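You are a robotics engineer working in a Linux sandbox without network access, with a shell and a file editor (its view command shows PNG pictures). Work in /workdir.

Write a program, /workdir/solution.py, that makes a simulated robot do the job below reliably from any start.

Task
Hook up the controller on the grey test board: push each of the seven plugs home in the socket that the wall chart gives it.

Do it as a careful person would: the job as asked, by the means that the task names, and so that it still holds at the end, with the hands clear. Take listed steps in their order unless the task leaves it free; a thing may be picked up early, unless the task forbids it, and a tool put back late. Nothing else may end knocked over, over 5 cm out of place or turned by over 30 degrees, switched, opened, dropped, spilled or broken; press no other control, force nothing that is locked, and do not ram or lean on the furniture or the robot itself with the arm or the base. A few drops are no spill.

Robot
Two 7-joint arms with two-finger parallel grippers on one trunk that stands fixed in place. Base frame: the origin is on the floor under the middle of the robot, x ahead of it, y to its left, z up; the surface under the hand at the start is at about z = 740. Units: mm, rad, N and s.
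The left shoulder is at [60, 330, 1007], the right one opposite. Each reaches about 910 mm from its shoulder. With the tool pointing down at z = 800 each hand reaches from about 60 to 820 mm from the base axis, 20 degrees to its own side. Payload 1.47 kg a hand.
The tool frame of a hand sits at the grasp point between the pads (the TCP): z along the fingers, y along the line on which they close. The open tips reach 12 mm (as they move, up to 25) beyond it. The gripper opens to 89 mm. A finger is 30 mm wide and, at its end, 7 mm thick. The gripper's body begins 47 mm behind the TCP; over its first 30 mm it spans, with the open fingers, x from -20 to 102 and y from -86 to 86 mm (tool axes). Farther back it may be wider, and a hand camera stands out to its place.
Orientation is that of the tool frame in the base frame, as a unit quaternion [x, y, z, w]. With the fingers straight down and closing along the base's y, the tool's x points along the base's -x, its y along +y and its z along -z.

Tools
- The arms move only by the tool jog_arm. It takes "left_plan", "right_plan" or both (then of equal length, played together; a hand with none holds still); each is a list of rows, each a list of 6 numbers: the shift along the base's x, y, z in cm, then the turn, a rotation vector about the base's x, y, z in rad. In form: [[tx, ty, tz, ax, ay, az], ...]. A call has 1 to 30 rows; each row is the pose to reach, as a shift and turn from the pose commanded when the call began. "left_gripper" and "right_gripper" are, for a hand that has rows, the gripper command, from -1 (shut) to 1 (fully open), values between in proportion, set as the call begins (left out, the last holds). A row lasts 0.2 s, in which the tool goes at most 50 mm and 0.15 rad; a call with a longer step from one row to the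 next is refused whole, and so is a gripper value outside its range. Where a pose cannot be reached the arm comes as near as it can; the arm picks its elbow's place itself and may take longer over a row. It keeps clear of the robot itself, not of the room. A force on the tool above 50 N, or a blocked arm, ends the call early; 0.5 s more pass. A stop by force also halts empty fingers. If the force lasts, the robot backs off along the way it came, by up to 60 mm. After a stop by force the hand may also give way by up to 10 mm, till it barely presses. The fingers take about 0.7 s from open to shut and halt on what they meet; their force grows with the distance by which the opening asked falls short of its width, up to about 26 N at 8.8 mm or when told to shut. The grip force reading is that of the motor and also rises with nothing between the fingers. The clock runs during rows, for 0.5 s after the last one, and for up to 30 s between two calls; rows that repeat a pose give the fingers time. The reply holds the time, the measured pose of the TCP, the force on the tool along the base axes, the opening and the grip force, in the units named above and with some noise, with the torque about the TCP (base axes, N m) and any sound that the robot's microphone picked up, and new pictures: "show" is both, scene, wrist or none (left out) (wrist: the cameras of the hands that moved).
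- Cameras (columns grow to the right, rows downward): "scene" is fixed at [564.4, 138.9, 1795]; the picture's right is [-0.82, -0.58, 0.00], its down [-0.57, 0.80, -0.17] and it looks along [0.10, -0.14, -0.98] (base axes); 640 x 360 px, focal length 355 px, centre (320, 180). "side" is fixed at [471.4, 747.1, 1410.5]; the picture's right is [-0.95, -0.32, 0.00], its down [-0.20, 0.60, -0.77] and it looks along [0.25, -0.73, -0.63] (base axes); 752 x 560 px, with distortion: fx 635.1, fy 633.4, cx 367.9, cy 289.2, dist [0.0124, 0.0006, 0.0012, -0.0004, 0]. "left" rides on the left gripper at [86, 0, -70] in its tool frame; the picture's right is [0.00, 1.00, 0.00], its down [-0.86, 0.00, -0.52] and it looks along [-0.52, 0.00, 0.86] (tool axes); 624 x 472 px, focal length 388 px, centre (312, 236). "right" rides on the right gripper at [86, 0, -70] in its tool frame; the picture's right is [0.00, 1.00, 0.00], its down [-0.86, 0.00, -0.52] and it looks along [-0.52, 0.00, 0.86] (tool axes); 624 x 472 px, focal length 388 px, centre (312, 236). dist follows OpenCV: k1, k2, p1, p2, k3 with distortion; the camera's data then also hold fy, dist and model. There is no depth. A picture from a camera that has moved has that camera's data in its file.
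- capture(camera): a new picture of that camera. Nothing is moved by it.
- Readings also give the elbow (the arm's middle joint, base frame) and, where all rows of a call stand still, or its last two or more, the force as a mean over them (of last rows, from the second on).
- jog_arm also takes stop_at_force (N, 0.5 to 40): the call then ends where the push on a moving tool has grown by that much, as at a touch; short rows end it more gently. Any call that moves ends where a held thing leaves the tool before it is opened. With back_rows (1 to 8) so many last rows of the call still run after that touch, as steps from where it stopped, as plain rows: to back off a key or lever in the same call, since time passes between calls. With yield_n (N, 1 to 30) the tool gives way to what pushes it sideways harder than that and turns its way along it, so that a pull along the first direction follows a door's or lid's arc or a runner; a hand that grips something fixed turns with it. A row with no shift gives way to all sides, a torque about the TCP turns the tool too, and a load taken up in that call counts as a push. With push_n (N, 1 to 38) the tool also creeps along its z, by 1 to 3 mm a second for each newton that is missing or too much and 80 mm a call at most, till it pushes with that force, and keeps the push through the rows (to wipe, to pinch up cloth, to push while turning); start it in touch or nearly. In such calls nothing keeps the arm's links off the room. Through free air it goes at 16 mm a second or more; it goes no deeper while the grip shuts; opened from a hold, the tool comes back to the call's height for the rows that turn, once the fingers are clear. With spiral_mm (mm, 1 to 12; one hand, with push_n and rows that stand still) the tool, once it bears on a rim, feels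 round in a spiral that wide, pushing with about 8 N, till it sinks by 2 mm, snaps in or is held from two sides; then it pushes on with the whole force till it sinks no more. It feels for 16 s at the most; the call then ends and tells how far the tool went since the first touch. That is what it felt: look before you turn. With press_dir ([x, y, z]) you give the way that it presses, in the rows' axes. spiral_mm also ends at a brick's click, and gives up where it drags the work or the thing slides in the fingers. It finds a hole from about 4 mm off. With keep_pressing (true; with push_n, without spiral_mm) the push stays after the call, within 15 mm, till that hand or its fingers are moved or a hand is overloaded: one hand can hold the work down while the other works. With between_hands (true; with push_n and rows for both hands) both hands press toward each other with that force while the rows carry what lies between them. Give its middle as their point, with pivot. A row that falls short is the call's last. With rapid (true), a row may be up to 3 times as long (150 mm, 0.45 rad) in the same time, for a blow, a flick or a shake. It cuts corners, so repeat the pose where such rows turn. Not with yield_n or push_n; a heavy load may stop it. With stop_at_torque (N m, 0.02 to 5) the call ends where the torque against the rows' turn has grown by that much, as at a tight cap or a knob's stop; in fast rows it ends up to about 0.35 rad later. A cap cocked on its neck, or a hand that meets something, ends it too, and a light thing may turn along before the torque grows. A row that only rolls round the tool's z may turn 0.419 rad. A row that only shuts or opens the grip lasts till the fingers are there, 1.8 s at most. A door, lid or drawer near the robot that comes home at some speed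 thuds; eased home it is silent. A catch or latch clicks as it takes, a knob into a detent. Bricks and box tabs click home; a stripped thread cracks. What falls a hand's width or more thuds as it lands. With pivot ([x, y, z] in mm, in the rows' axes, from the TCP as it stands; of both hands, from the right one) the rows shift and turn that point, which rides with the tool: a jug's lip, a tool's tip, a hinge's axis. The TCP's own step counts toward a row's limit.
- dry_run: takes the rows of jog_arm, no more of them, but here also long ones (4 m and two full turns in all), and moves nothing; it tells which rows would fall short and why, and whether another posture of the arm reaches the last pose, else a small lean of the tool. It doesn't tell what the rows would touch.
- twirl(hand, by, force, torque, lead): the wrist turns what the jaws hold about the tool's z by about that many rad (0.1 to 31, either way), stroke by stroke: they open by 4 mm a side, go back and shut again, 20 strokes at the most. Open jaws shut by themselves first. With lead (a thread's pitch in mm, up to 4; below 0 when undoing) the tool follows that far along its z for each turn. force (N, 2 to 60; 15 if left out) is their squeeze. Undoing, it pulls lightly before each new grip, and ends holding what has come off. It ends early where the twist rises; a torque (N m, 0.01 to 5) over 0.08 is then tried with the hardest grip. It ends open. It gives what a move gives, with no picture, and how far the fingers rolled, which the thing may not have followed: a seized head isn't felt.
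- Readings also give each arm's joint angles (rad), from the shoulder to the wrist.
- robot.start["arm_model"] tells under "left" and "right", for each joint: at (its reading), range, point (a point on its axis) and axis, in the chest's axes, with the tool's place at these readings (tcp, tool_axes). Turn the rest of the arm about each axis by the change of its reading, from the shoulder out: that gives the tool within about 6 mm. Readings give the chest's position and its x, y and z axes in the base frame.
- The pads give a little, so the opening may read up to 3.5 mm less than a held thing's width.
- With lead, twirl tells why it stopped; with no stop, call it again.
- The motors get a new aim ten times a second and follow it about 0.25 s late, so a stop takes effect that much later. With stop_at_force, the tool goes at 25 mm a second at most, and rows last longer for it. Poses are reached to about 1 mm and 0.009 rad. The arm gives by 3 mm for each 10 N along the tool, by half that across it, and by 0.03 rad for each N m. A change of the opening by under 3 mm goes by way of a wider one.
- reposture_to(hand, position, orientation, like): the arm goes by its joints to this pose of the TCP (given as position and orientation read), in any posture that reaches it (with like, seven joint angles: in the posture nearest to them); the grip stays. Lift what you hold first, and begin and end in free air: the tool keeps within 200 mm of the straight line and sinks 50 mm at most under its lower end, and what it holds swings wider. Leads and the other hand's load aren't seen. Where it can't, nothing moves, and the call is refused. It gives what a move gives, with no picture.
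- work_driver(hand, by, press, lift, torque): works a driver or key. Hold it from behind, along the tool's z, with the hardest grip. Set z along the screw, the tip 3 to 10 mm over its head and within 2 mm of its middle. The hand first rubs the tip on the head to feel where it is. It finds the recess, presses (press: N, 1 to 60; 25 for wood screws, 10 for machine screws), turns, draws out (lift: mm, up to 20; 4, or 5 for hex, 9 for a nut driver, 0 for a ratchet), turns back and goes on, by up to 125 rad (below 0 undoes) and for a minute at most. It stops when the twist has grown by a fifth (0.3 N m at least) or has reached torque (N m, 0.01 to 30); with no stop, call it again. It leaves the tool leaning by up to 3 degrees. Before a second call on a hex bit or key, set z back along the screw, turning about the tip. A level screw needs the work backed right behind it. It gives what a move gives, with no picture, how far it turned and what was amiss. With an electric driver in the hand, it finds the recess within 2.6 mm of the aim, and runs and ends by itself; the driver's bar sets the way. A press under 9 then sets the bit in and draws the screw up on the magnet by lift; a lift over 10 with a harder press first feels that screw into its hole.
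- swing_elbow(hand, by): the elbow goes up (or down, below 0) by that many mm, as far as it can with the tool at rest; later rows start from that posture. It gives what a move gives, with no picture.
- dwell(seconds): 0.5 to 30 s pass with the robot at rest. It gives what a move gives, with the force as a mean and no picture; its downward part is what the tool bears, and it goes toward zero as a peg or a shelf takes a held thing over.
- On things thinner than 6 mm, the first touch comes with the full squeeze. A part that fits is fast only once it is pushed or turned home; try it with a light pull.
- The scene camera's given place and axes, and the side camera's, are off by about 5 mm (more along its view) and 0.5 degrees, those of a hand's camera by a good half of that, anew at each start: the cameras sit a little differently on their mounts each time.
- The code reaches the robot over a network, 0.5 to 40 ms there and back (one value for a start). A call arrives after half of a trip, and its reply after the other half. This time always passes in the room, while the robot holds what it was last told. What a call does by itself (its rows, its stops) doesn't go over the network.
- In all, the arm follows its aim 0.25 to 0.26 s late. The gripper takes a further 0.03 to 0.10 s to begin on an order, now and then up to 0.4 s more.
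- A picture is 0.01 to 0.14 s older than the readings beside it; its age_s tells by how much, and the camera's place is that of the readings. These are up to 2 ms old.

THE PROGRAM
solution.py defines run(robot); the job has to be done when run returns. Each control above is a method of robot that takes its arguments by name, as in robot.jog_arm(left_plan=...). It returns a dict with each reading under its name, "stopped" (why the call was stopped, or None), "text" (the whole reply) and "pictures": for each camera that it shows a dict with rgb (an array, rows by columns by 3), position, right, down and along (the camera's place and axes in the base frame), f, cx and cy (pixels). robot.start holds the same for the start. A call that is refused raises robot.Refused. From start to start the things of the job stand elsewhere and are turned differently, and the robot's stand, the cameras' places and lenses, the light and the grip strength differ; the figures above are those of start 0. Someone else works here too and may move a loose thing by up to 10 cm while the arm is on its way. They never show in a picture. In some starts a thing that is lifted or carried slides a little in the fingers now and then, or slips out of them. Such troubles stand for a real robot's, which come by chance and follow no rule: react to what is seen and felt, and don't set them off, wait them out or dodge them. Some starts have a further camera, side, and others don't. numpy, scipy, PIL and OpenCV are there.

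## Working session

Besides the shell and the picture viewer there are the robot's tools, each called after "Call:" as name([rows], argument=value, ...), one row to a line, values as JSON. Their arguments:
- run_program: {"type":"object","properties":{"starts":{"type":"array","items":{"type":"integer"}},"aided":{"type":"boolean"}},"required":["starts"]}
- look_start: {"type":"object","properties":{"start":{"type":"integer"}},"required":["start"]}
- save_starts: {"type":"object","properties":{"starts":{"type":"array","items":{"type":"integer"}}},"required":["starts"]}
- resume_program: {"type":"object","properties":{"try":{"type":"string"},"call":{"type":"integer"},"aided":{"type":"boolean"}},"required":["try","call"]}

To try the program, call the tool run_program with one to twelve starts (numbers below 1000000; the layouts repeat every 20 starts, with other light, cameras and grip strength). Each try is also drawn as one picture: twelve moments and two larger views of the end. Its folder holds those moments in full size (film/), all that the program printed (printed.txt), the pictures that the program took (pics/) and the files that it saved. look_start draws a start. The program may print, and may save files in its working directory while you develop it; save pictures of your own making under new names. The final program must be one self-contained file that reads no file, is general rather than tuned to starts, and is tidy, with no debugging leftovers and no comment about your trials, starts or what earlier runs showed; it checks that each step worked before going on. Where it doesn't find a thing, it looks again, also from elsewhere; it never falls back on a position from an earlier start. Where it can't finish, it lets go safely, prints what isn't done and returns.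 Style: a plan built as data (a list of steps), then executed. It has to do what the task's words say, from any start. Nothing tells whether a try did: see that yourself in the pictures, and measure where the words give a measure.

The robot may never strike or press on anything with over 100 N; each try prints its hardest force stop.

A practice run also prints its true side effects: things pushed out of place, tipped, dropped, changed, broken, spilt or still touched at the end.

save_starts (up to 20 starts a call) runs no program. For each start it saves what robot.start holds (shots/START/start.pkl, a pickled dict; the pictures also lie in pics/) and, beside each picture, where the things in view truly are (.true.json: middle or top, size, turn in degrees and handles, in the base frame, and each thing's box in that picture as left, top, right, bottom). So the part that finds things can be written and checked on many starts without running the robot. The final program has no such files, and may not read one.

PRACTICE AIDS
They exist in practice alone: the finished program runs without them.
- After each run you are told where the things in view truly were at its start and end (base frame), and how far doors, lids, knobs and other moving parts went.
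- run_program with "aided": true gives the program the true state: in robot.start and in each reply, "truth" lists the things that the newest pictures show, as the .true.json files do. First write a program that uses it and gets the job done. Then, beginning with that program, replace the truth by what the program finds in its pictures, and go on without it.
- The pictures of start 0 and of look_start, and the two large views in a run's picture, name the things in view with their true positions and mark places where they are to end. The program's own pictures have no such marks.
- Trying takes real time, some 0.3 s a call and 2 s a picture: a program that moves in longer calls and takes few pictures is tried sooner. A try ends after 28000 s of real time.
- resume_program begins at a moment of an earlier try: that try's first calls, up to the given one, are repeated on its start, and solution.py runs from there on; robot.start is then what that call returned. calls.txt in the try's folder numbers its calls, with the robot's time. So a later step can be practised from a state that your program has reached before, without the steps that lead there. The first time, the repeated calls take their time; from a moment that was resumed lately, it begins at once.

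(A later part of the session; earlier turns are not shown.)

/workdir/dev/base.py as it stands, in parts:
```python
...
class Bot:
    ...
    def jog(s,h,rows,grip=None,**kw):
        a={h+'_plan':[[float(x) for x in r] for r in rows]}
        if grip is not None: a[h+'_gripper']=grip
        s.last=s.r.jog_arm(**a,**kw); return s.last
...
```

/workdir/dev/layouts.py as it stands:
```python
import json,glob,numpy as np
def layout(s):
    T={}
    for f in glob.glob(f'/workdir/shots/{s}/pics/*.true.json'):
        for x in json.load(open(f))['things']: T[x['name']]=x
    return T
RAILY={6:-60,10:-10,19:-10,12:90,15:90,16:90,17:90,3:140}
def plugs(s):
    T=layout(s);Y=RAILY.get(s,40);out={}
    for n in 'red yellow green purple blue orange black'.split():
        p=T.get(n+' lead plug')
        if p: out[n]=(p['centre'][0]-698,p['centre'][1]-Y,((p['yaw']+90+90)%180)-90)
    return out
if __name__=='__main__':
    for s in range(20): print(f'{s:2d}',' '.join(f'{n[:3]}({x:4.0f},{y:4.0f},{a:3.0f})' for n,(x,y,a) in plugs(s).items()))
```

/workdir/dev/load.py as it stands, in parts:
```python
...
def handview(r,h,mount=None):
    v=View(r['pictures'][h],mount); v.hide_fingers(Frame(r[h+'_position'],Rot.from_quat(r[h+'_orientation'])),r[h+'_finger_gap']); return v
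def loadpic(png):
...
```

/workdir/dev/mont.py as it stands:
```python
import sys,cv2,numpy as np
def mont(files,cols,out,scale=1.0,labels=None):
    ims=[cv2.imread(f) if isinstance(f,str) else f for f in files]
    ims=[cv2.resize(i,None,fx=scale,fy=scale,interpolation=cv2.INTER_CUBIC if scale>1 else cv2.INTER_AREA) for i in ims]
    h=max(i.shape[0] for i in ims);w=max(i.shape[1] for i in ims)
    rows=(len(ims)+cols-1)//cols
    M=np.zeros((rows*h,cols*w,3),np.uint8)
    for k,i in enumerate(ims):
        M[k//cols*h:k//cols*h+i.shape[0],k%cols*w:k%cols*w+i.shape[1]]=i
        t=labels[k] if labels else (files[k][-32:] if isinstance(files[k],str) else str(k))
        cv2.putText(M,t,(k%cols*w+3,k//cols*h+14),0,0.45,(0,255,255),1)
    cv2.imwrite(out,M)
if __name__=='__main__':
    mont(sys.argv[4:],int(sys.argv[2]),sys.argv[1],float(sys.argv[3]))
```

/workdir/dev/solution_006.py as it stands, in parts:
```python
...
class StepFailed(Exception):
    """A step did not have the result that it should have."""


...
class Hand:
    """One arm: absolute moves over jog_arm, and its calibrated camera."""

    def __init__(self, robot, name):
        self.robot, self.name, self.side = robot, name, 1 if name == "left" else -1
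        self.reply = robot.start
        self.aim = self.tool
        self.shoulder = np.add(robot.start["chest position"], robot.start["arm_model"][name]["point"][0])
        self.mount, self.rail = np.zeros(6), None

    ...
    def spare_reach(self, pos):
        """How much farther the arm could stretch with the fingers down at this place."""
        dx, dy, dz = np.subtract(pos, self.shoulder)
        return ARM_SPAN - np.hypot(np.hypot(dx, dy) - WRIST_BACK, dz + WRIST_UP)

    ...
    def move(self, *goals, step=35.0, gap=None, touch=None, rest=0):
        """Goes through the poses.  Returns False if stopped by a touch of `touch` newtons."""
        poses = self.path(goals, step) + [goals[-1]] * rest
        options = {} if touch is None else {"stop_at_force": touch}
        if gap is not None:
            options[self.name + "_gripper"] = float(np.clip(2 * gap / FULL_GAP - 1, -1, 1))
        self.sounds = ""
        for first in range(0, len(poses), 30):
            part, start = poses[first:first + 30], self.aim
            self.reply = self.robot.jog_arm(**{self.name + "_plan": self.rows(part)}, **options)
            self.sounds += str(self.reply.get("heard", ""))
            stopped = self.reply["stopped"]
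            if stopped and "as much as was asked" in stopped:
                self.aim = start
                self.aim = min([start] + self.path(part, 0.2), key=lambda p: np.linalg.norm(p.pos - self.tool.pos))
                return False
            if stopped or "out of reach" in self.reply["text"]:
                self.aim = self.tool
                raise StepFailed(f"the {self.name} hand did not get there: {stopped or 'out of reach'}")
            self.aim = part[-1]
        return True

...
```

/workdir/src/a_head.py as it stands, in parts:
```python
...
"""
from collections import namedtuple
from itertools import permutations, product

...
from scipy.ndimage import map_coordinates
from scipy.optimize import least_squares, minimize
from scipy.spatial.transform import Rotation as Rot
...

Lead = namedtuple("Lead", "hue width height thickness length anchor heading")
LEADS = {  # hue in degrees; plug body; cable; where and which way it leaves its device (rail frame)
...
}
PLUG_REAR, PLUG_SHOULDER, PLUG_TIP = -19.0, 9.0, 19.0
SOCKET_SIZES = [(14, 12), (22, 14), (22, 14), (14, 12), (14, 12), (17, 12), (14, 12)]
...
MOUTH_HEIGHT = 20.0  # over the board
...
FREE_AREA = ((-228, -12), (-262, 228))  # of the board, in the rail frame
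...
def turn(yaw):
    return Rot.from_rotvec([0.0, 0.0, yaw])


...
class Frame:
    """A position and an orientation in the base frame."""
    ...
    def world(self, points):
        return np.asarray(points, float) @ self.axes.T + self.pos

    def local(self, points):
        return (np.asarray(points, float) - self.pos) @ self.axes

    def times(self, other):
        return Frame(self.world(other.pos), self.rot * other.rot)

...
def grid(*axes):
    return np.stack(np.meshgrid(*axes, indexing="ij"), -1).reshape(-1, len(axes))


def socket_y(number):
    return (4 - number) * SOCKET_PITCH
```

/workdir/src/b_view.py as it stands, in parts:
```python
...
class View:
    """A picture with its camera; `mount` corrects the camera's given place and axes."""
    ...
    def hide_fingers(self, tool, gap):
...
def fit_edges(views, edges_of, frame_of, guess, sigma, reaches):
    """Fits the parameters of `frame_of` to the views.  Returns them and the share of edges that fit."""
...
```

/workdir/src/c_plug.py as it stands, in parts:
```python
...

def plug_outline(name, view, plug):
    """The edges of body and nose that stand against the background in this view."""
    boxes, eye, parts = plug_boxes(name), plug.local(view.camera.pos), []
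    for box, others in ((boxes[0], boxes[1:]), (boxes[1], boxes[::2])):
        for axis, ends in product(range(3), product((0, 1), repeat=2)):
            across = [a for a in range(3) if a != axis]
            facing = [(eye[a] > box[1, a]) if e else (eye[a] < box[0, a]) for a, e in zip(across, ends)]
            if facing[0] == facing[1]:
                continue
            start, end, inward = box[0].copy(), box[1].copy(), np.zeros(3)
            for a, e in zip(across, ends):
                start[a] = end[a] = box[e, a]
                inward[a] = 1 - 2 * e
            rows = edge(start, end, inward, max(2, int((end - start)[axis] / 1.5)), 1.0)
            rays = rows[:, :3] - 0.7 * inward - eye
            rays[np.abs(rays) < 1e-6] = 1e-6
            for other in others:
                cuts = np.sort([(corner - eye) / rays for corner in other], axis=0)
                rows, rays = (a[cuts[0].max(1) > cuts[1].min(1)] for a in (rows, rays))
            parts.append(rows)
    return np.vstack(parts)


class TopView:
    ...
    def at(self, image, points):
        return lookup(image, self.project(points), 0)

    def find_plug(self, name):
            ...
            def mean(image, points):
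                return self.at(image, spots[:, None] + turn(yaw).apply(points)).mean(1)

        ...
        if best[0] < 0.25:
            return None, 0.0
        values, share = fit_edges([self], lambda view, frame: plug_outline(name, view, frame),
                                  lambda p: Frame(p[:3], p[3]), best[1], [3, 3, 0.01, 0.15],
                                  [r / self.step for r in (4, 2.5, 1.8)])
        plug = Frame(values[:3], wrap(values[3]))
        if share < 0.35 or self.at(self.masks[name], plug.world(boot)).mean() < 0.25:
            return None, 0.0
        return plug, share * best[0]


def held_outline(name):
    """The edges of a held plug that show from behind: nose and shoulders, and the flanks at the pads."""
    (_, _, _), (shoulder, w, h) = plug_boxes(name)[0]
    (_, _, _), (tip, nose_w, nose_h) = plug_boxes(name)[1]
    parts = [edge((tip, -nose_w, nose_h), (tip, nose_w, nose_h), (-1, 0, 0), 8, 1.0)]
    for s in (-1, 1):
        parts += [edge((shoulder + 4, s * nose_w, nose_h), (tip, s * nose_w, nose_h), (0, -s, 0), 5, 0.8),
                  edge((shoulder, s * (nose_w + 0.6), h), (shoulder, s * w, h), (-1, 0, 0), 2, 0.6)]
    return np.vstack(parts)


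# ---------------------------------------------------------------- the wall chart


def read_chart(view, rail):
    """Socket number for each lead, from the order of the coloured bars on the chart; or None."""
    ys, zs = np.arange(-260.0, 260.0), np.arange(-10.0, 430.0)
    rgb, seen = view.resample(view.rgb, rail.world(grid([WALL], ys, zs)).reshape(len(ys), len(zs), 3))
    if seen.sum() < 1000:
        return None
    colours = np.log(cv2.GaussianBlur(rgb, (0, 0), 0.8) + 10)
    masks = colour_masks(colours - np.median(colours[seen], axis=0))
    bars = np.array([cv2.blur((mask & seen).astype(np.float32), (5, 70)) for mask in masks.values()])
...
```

View /tmp/m.png

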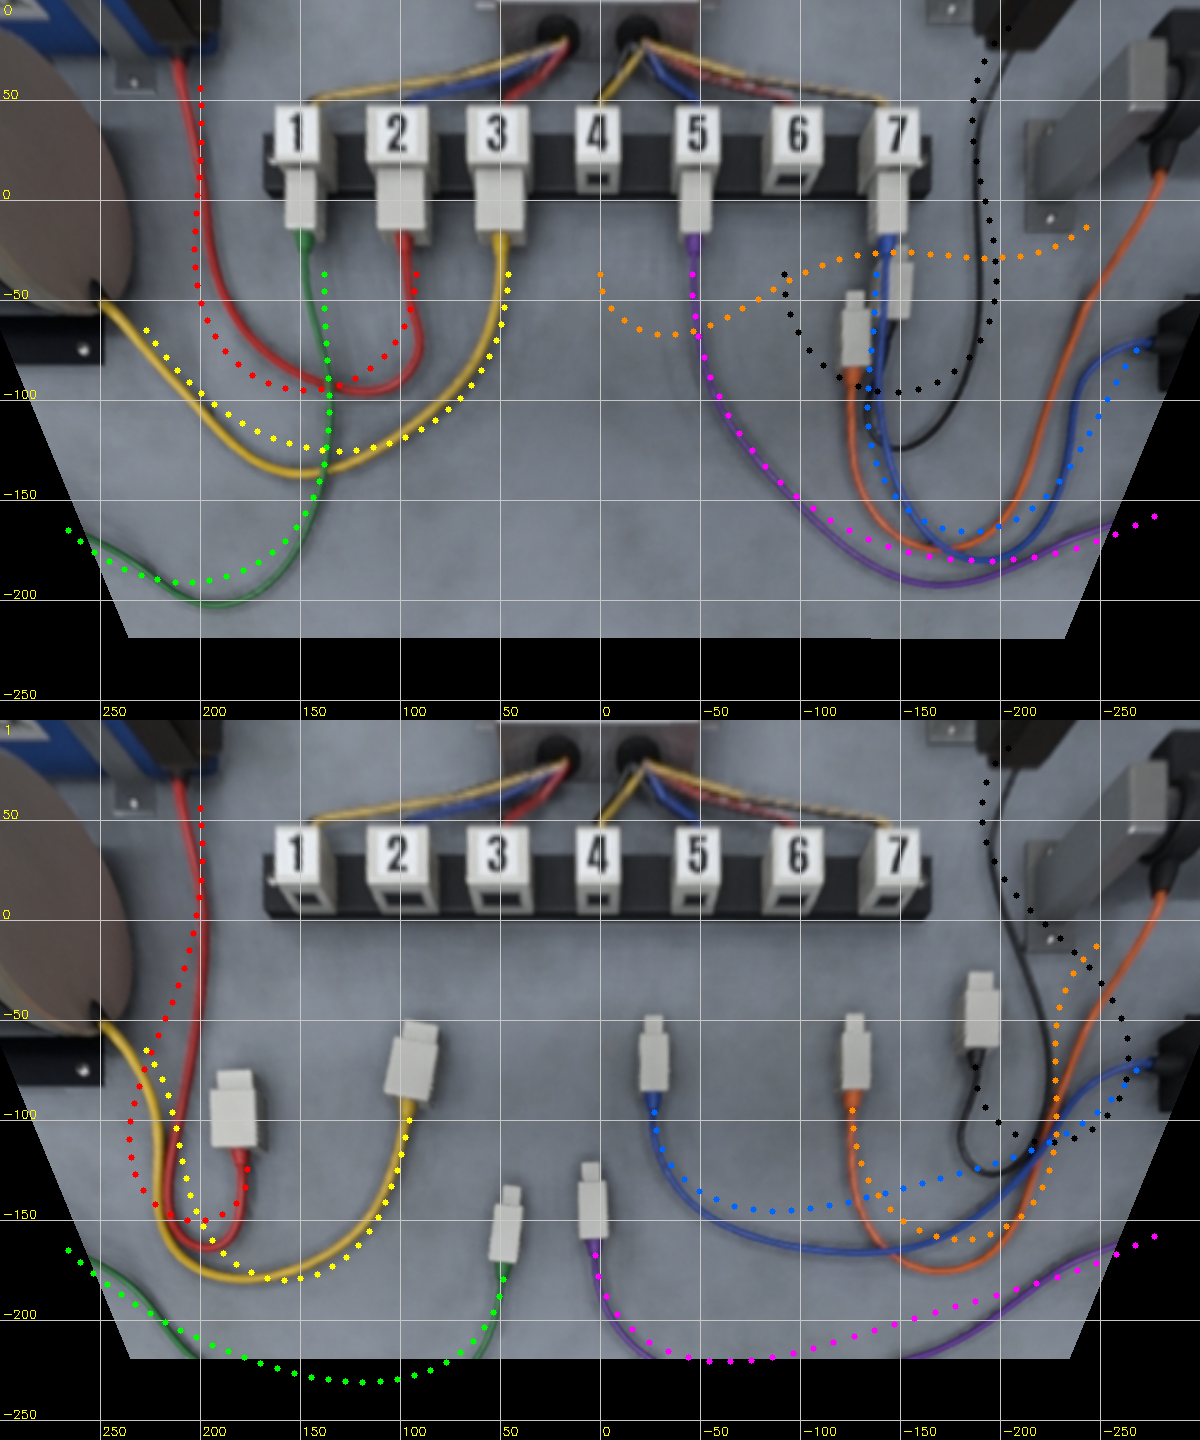

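```bash
cd /workdir && python3 - <<'E'
import re
p='src/a_head.py'; s=open(p).read()
a=s.index('Lead = namedtuple'); b=s.index('PLUG_REAR, PLUG_SHOULDER')
s=s[:a]+'''Lead = namedtuple("Lead", "hue width height thickness length anchor heading spring")
LEADS = {  # hue (degrees); plug body; cable; where and which way (degrees) it enters its device; its spring
    "green": Lead(128, 14, 12, 4.4, 270, (-165, 266), 45, 1),
    "red": Lead(4, 22, 14, 5.5, 274, (56, 200), 0, 16),
    "yellow": Lead(51, 22, 14, 5.5, 264, (-65, 227), 35, 3),
    "orange": Lead(28, 14, 12, 4.4, 298, (-13, -248), -15, 1),
    "purple": Lead(-82, 14, 12, 4.4, 324, (-158, -277), -65, 1),
    "black": Lead(None, 17, 12, 4.4, 296, (86, -204), -10, 3),
    "blue": Lead(-142, 14, 12, 4.4, 305, (-75, -268), -55, 1),
}
'''+s[b:]
s=s.replace('PLUG_REAR, PLUG_SHOULDER, PLUG_TIP = -19.0, 9.0, 19.0','PLUG_BOOT, PLUG_REAR, PLUG_SHOULDER, PLUG_TIP = -28.0, -19.0, 9.0, 19.0')
s=s.replace('from collections import namedtuple\nfrom itertools import permutations, product','from collections import Counter, namedtuple\nfrom itertools import combinations, product')
s=s.replace('least_squares, minimize','least_squares')
open(p,'w').write(s)

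p='src/c_plug.py'; s=open(p).read()
s=s.replace('''        return plug, share * best[0]

''','''        return plug, share * best[0]

    def find_seated(self, name, number):
        """The plug as a Frame if it sits in the socket, home or not; else None."""
        def frame_of(values):
            return self.rail.times(Frame([values[0], socket_y(number), 0], 0.0))

        values, share = max((fit_edges([self], lambda view, frame: plug_outline(name, view, frame, nose=False),
                                       frame_of, [x], [3], [r / self.step for r in (3, 2)])
                             for x in (-PLUG_SHOULDER, -PLUG_SHOULDER - 5)), key=lambda fit: fit[1])
        plug = frame_of(values)
        boot = self.at(self.masks[name], plug.world(grid([-23, -26, -29], [-1, 1], [1]))).mean()
        body = self.at(self.white, plug.world(grid([-12, -5, 2], [-4, 0, 4], [LEADS[name].height / 2]))).mean()
        return plug if share > 0.3 and boot > 0.5 and body > 0.5 else None

    def lead_points(self, name):
        """Where this lead lies on the free part of the board, as (x, y) in the rail frame."""
        stride = max(1, round(3 / self.step))
        points = self.cells[::stride, ::stride][self.masks[name][::stride, ::stride] > 0]
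        eye = self.rail.local(self.camera.pos)
        points = (eye + (points - eye) * (3 - MOUTH_HEIGHT - eye[2]) / (self.level - eye[2]))[:, :2]
        low, high = np.transpose(FREE_AREA)
        return points[np.all((points > low) & (points < high), axis=1)]

''')
s=s.replace('def plug_outline(name, view, plug):','def plug_outline(name, view, plug, nose=True):')
s=s.replace('''    for box, others in ((boxes[0], boxes[1:]), (boxes[1], boxes[::2])):''','''    for box, others in ((boxes[0], boxes[1:]), (boxes[1], boxes[::2]))[:1 + nose]:''')
open(p,'w').write(s)
E
mv src/e_job.py dev/e_job_old.py
cat > src/d_hand.py <<'E'
# ---------------------------------------------------------------- the hands

FINGERS_DOWN = Rot.from_quat([0, 1, 0, 0])
FULL_GAP = 88.8
ARM_SPAN, WRIST_BACK, WRIST_UP = 649.0, 76.0, 247.0
POSTURE = {"left": [0.6, 0.4, -0.2, 1.45, 0.1, 1.3, -2.75], "right": [0.7, 0.5, -0.2, 1.3, 0.1, 1.3, -2.6]}


class StepFailed(Exception):
    """A step did not have the result that it should have."""


def tool_pose(pos, yaw=0.0, pitch=0.0, roll=0.0):
    """Fingers down and camera behind them; pitch raises the fingers to the front, roll to the left."""
    return Frame(pos, turn(yaw) * Rot.from_rotvec([roll, 0, 0]) * Rot.from_rotvec([0, -pitch, 0]) * FINGERS_DOWN)


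class Hand:
    """One arm: absolute moves over jog_arm, and its calibrated camera."""

    def __init__(self, robot, name):
        self.robot, self.name, self.side = robot, name, 1 if name == "left" else -1
        self.reply = robot.start
        self.aim = self.tool
        self.shoulder = np.add(robot.start["chest position"], robot.start["arm_model"][name]["point"][0])
        self.mount, self.rail = np.zeros(6), None

    @property
    def tool(self):
        return Frame(self.reply[self.name + "_position"], Rot.from_quat(self.reply[self.name + "_orientation"]))

    @property
    def gap(self):
        return self.reply[self.name + "_finger_gap"]

    def spare_reach(self, pos):
        """How much farther the arm could stretch with the fingers down at this place."""
        dx, dy, dz = np.moveaxis(np.subtract(pos, self.shoulder), -1, 0)
        return ARM_SPAN - np.hypot(np.hypot(dx, dy) - WRIST_BACK, dz + WRIST_UP)

    def within_reach(self, pos, spare=12.0):
        pos = np.array(pos, float)
        while self.spare_reach(pos) < spare and abs(pos[1] - self.shoulder[1]) > 5:
            pos[1] += 5 * np.sign(self.shoulder[1] - pos[1])
        return pos

    def yaw_for(self, plug):
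        """The yaw at which the wrist can take this plug, and whether that is the wrong way round."""
        bearing = np.arctan2(*(plug.pos - self.shoulder)[1::-1])
        outward = (self.side * (plug.yaw - bearing) + 0.6) % (2 * np.pi) - 0.6
        backwards = outward > np.pi - 0.6
        return bearing + self.side * max(outward - np.pi * backwards, -0.35), backwards

    def path(self, goals, step):
        poses, last = [], self.aim
        for goal in goals:
            shift, spin = goal.pos - last.pos, (goal.rot * last.rot.inv()).as_rotvec()
            count = int(max(1, np.ceil(np.linalg.norm(shift) / step), np.ceil(np.linalg.norm(spin) / 0.12)))
            poses += [Frame(last.pos + shift * k, Rot.from_rotvec(spin * k) * last.rot)
                      for k in np.arange(1, count + 1) / count]
            last = goal
        return poses

    def jog(self, poses, **options):
        """One call of jog_arm.  Returns False if it ended at the touch that was asked for."""
        rows = [[float(v) for v in (*(pose.pos - self.aim.pos) / 10, *(pose.rot * self.aim.rot.inv()).as_rotvec())]
                for pose in poses]
        self.reply = self.robot.jog_arm(**{self.name + "_plan": rows}, **options)
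        stopped = self.reply["stopped"] or ("out of reach" if "out of reach" in self.reply["text"] else None)
        self.aim = self.tool if stopped or "push_n" in options else poses[-1]
        if stopped and "as much as was asked" not in stopped:
            raise StepFailed(f"the {self.name} hand did not get there ({stopped})")
        return not stopped

    def gripper(self, gap):
        return {} if gap is None else {self.name + "_gripper": float(np.clip(2 * gap / FULL_GAP - 1, -1, 1))}

    def move(self, *goals, step=35.0, gap=None):
        """Goes through the poses in free air, and learns the arm's own error from where it ends."""
        poses = self.path(goals, step) + [goals[-1]]
        for first in range(0, len(poses), 30):
            self.jog(poses[first:first + 30], **self.gripper(gap))
        tool, aim = self.tool, self.aim
        self.aim = Frame(aim.pos + 0.4 * (tool.pos - aim.pos),
                         Rot.from_rotvec(0.6 * (tool.rot * aim.rot.inv()).as_rotvec()) * aim.rot)

    def touches(self, goal, step, force):
        """Goes slowly towards the pose; True if it met a push of so many newtons on the way."""
        poses = self.path([goal], step)
        return not all(self.jog(poses[first:first + 30], stop_at_force=force) for first in range(0, len(poses), 30))

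    def feel_in(self, direction, force):
        """Presses on a rim, feels round for the hole and pushes in."""
        self.jog([self.aim] * 3, push_n=force, spiral_mm=4, press_dir=[float(v) for v in direction])

    def set_gap(self, gap):
        self.jog([self.aim] * 3, **self.gripper(gap))

    def travel(self, goal):
        """A long way through free air, ending in the arm's usual posture with the fingers open."""
        try:
            self.reply = self.robot.reposture_to(hand=self.name, position=[float(v) for v in goal.pos],
                                                 orientation=[float(v) for v in goal.rot.as_quat()],
                                                 like=POSTURE[self.name])
            self.aim = goal if np.linalg.norm(self.tool.pos - goal.pos) < 4 else self.tool
        except self.robot.Refused:
            pass
        self.move(goal, gap=FULL_GAP)

    def look(self):
        view = View(self.robot.capture(camera=self.name)["pictures"][self.name], self.mount)
        view.hide_fingers(self.tool, self.gap)
        return view


E
cat > src/e_plan.py <<'E'
# ---------------------------------------------------------------- planning

Step = namedtuple("Step", "action subject target", defaults=(None, None))
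SPOTS = grid(np.arange(-175, -45, 12.5), np.arange(-200, 170, 12.5), [0.0])  # (x, y, yaw) to lay a plug down at
FINGER_ROOM = 12.0  # beside a plug
COVER_COST = 5.0  # of a lead lying across a plug, in steps


def lead_courses(name, poses, count=36):
    """For each (x, y, yaw) of the plug: the curve of least bending that its lead takes to the device."""
    lead, poses = LEADS[name], np.atleast_2d(poses)
    yaw = poses[:, 2:]
    start = poses[:, :2] + PLUG_BOOT * np.hstack([np.cos(yaw), np.sin(yaw)])
    share = (np.arange(count) + 0.5) / count
    arc = (yaw + np.sign(lead.anchor[1]) * np.pi) * (1 - share) + np.radians(lead.heading) * share
    waves, bends = np.stack([np.sin(np.pi * share), np.sin(2 * np.pi * share)], 1), np.zeros((len(poses), 2))
    for _ in range(20):
        heading = arc + bends @ waves.T
        links = np.stack([np.cos(heading), np.sin(heading)], -1) * lead.length / count
        miss = lead.anchor - start - links.sum(1)
        slopes = waves.T @ (links[..., ::-1] * [-1, 1])
        normal = slopes @ slopes.transpose(0, 2, 1) + 100 * np.eye(2)
        bends += np.clip(np.linalg.solve(normal, slopes @ miss[..., None])[..., 0], -0.3, 0.3)
    return start[:, None] + np.cumsum(links, axis=1) - links


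def plug_points(name, pose):
    half = LEADS[name].width / 2
    return Frame([*pose[:2], 0], pose[2]).world(grid(np.linspace(PLUG_REAR, PLUG_TIP, 6), [-half, half], [0]))[:, :2]


def clearance(name, poses, points):
    """How far the points (..., n, 2) stay from the plug at the poses (..., 3); below 0 they lie on it."""
    poses = np.asarray(poses, float)[..., None, :]
    dx, dy = np.moveaxis(points - poses[..., :2], -1, 0)
    cos, sin = np.cos(poses[..., 2]), np.sin(poses[..., 2])
    along, across = dx * cos + dy * sin, np.abs(dy * cos - dx * sin)
    beyond = np.maximum(along - PLUG_TIP + FINGER_ROOM, PLUG_BOOT + FINGER_ROOM - along)
    return np.maximum(beyond, across - LEADS[name].width / 2).min(-1, initial=999.0)


def cover_cost(distance, doubt=16.0):
    return COVER_COST * np.clip((FINGER_ROOM + doubt - distance) / (8 + doubt), 0, 1) ** 2


class Planner:
    """Orders the plugs so that no seated lead comes to lie on a loose plug; where no order does
    that, a plug is first laid aside."""

    def __init__(self, sockets, can_carry):
        self.sockets, self.can_carry = sockets, can_carry
        self.mouths = {name: np.array([-PLUG_SHOULDER, socket_y(number), 0]) for name, number in sockets.items()}
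        self.seated = {name: lead_courses(name, self.mouths[name])[0] for name in LEADS}
        self.courses = {name: lead_courses(name, SPOTS) for name in LEADS}
        self.covered = {(a, b): cover_cost(clearance(b, SPOTS, self.seated[a])) for a, b in product(LEADS, repeat=2)}

    def spot_costs(self, name, loose, leads):
        """What it costs, in steps, to lay this plug at each of the spots as the board is now."""
        lead, pose = LEADS[name], loose[name]
        spans = np.linalg.norm(SPOTS[:, :2] - lead.anchor, axis=1)
        costs = 1 + 0.004 * np.linalg.norm(SPOTS[:, :2] - pose[:2], axis=1)
        costs += 0.003 * lead.spring * np.abs(spans - np.linalg.norm(pose[:2] - lead.anchor))
        for other in set(leads) - {name}:
            costs += 0.3 * cover_cost(clearance(name, SPOTS, leads[other]), 2)
        for other in set(loose) - {name}:
            costs += 2 * cover_cost(clearance(name, SPOTS, plug_points(other, loose[other])) - 6, 8)
            costs += cover_cost(clearance(other, loose[other], self.courses[name]))
        possible = (spans < lead.length - 45) & (spans > 100)
        return np.where(possible & self.can_carry(pose, SPOTS) & self.can_carry(self.mouths[name], SPOTS), costs, 99)

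    def next_step(self, loose, leads, moved, failed):
        names = sorted(loose, key=lambda name: (failed[name], self.sockets[name]))
        spots = {name: self.spot_costs(name, loose, leads) + 3 * moved[name] for name in names}
        lying = {(a, b): float(cover_cost(clearance(b, loose[b], self.seated[a]))) for a, b in product(names, repeat=2)}
        stranded = {name: not self.can_carry(loose[name], self.mouths[name]) for name in names}
        best = {frozenset(): (0.0, [])}
        for size in range(1, len(names) + 1):
            for group in map(frozenset, combinations(names, size)):
                options = []
                for name in group:
                    earlier = group - {name}
                    cost, order = best[earlier]
                    stay = sum(lying[a, name] for a in earlier) + 50 * stranded[name]
                    aside = spots[name] + sum(self.covered[a, name] for a in earlier)
                    spot = SPOTS[aside.argmin()] if aside.min() < stay else None
                    cost += min(stay, aside.min()) - size * (0.001 * names.index(name) + 0.1 * failed[name])
                    options.append((cost, order + [(name, spot)]))
                best[group] = min(options, key=lambda option: option[0])
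        order = best[frozenset(names)][1]
        first = order[0][0]
        in_the_way = [(name, spot) for name, spot in order
                      if spot is not None and (name == first or lying[first, name] > 0.3)]
        if in_the_way:
            name, spot = min(in_the_way, key=lambda item: spots[item[0]].min())
            return Step("set_aside", name, spot)
        return Step("plug_in", first, self.sockets[first])

    def plan(self, loose, leads, moved, failed):
        """All steps that remain, each chosen for the board as the steps before it will leave it."""
        loose, leads, moved, steps = dict(loose), dict(leads), Counter(moved), []
        while loose:
            steps.append(self.next_step(loose, leads, moved, failed))
            action, name, target = steps[-1]
            if action == "plug_in":
                del loose[name]
                leads[name] = self.seated[name]
            else:
                loose[name], leads[name] = target, lead_courses(name, target)[0]
                moved[name] += 1
        return steps


E
cat > dev/t_plan.py <<'E'
exec(open('/workdir/dev/load.py').read())
from layouts import *
SOCK={'green': 1, 'red': 2, 'yellow': 3, 'orange': 4, 'purple': 5, 'black': 6, 'blue': 7}
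class Rb: pass
for s in range(20):
    rb=Rb(); rb.start=pickle.load(open(f'/workdir/shots/{s}/start.pkl','rb'))
    hands=[Hand(rb,'left'),Hand(rb,'right')]; rail=Frame([698,RAILY.get(s,40),764],0.)
    def can(a,b):
        pts=[rail.world(np.asarray(p)*[1,1,0]+[-11,0,40]) for p in (a,b)]
        return np.any([np.minimum(h.spare_reach(pts[0]),h.spare_reach(pts[1]))>10 for h in hands],axis=0)
    t=time.time(); P=Planner(SOCK,can)
    loose={n:np.array([x,y,np.radians(a)]) for n,(x,y,a) in plugs(s).items()}
    leads={n:lead_courses(n,p)[0] for n,p in loose.items()}
    steps=P.plan(loose,leads,Counter(),Counter())
    out=[];home=[]
    for a,n,tg in steps:
        if a=='plug_in':
            c=min([float(clearance(n,loose[n],leads[o])) for o in home]+[99]); out.append(f'{n[:3].upper()}'+(f'[{c:.0f}]' if c<25 else '')); home.append(n); leads[n]=P.seated[n]
        else:
            out.append(f'{n[:3]}({loose[n][0]:.0f},{loose[n][1]:.0f}>{tg[0]:.0f},{tg[1]:.0f})'); loose[n]=tg; leads[n]=lead_courses(n,tg)[0]; home.append(n) if 0 else None
    print(s,len(steps),' '.join(out),round(time.time()-t,1))
E
python3 dev/t_plan.py
```

```text
0 9 yel(-73,90>-138,112) RED YEL GRE ora(-67,-126>-125,-88) BLA BLU ORA PUR 0.7
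1 9 yel(-68,103>-125,88) RED GRE YEL ora(-82,-94>-125,-175) BLA BLU PUR ORA[21] 0.8
2 10 yel(-92,125>-138,125) RED gre(-96,65>-150,50) YEL GRE BLA ora(-126,-103>-112,-88) BLU ORA[25] PUR 0.9
3 8 GRE YEL RED[18] BLA ora(-118,-119>-112,-175) BLU PUR ORA[15] 0.7
4 9 RED GRE YEL[20] blu(-72,-69>-125,-62) BLA pur(-89,-3>-125,0) ORA BLU PUR 0.6
5 8 RED GRE YEL ora(-102,-101>-125,-175) BLA BLU PUR ORA[21] 0.6
6 9 yel(-94,87>-175,100) RED GRE YEL ora(-66,-139>-125,-175) BLA BLU PUR ORA[21] 0.8
7 8 RED GRE YEL ora(-74,-105>-125,-100) BLA ORA BLU PUR 0.6
8 11 yel(-62,113>-150,150) RED gre(-106,57>-150,50) YEL GRE blu(-68,-68>-125,-62) BLA pur(-81,-18>-125,-12) ORA[20] BLU PUR 0.9
9 9 yel(-107,104>-138,100) RED YEL GRE blu(-94,-56>-125,-88) ORA BLA[24] BLU PUR 0.9
10 9 yel(-102,86>-125,88) RED GRE YEL ora(-68,-138>-62,-100) BLU PUR ORA[23] BLA[22] 1.0
11 9 yel(-102,93>-125,88) RED GRE YEL ora(-115,-136>-125,-175) BLU PUR BLA ORA[21] 0.8
12 9 RED gre(-142,67>-162,62) YEL GRE ora(-113,-115>-125,-112) BLA ORA BLU PUR 0.8
13 9 gre(-103,62>-150,50) YEL RED GRE pur(-96,-19>-125,-12) ORA BLA[21] BLU PUR 0.8
14 8 yel(-74,109>-125,88) RED GRE YEL ORA BLA[19] BLU[22] PUR[24] 0.7
15 9 yel(-75,80>-175,125) RED YEL GRE[23] pur(-77,-24>-125,-12) ORA BLA BLU PUR 0.7
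16 8 yel(-96,93>-138,88) RED GRE YEL BLU PUR ORA[19] BLA[21] 0.7
17 9 gre(-106,71>-162,62) YEL RED GRE ora(-55,-107>-88,-62) BLA BLU ORA PUR 0.7
18 8 YEL RED[23] GRE BLA BLU pur(-74,-4>-125,0) ORA PUR 0.6
19 9 yel(-98,106>-138,125) RED YEL GRE bla(-66,-147>-112,-175) BLU PUR ORA BLA 0.8
```

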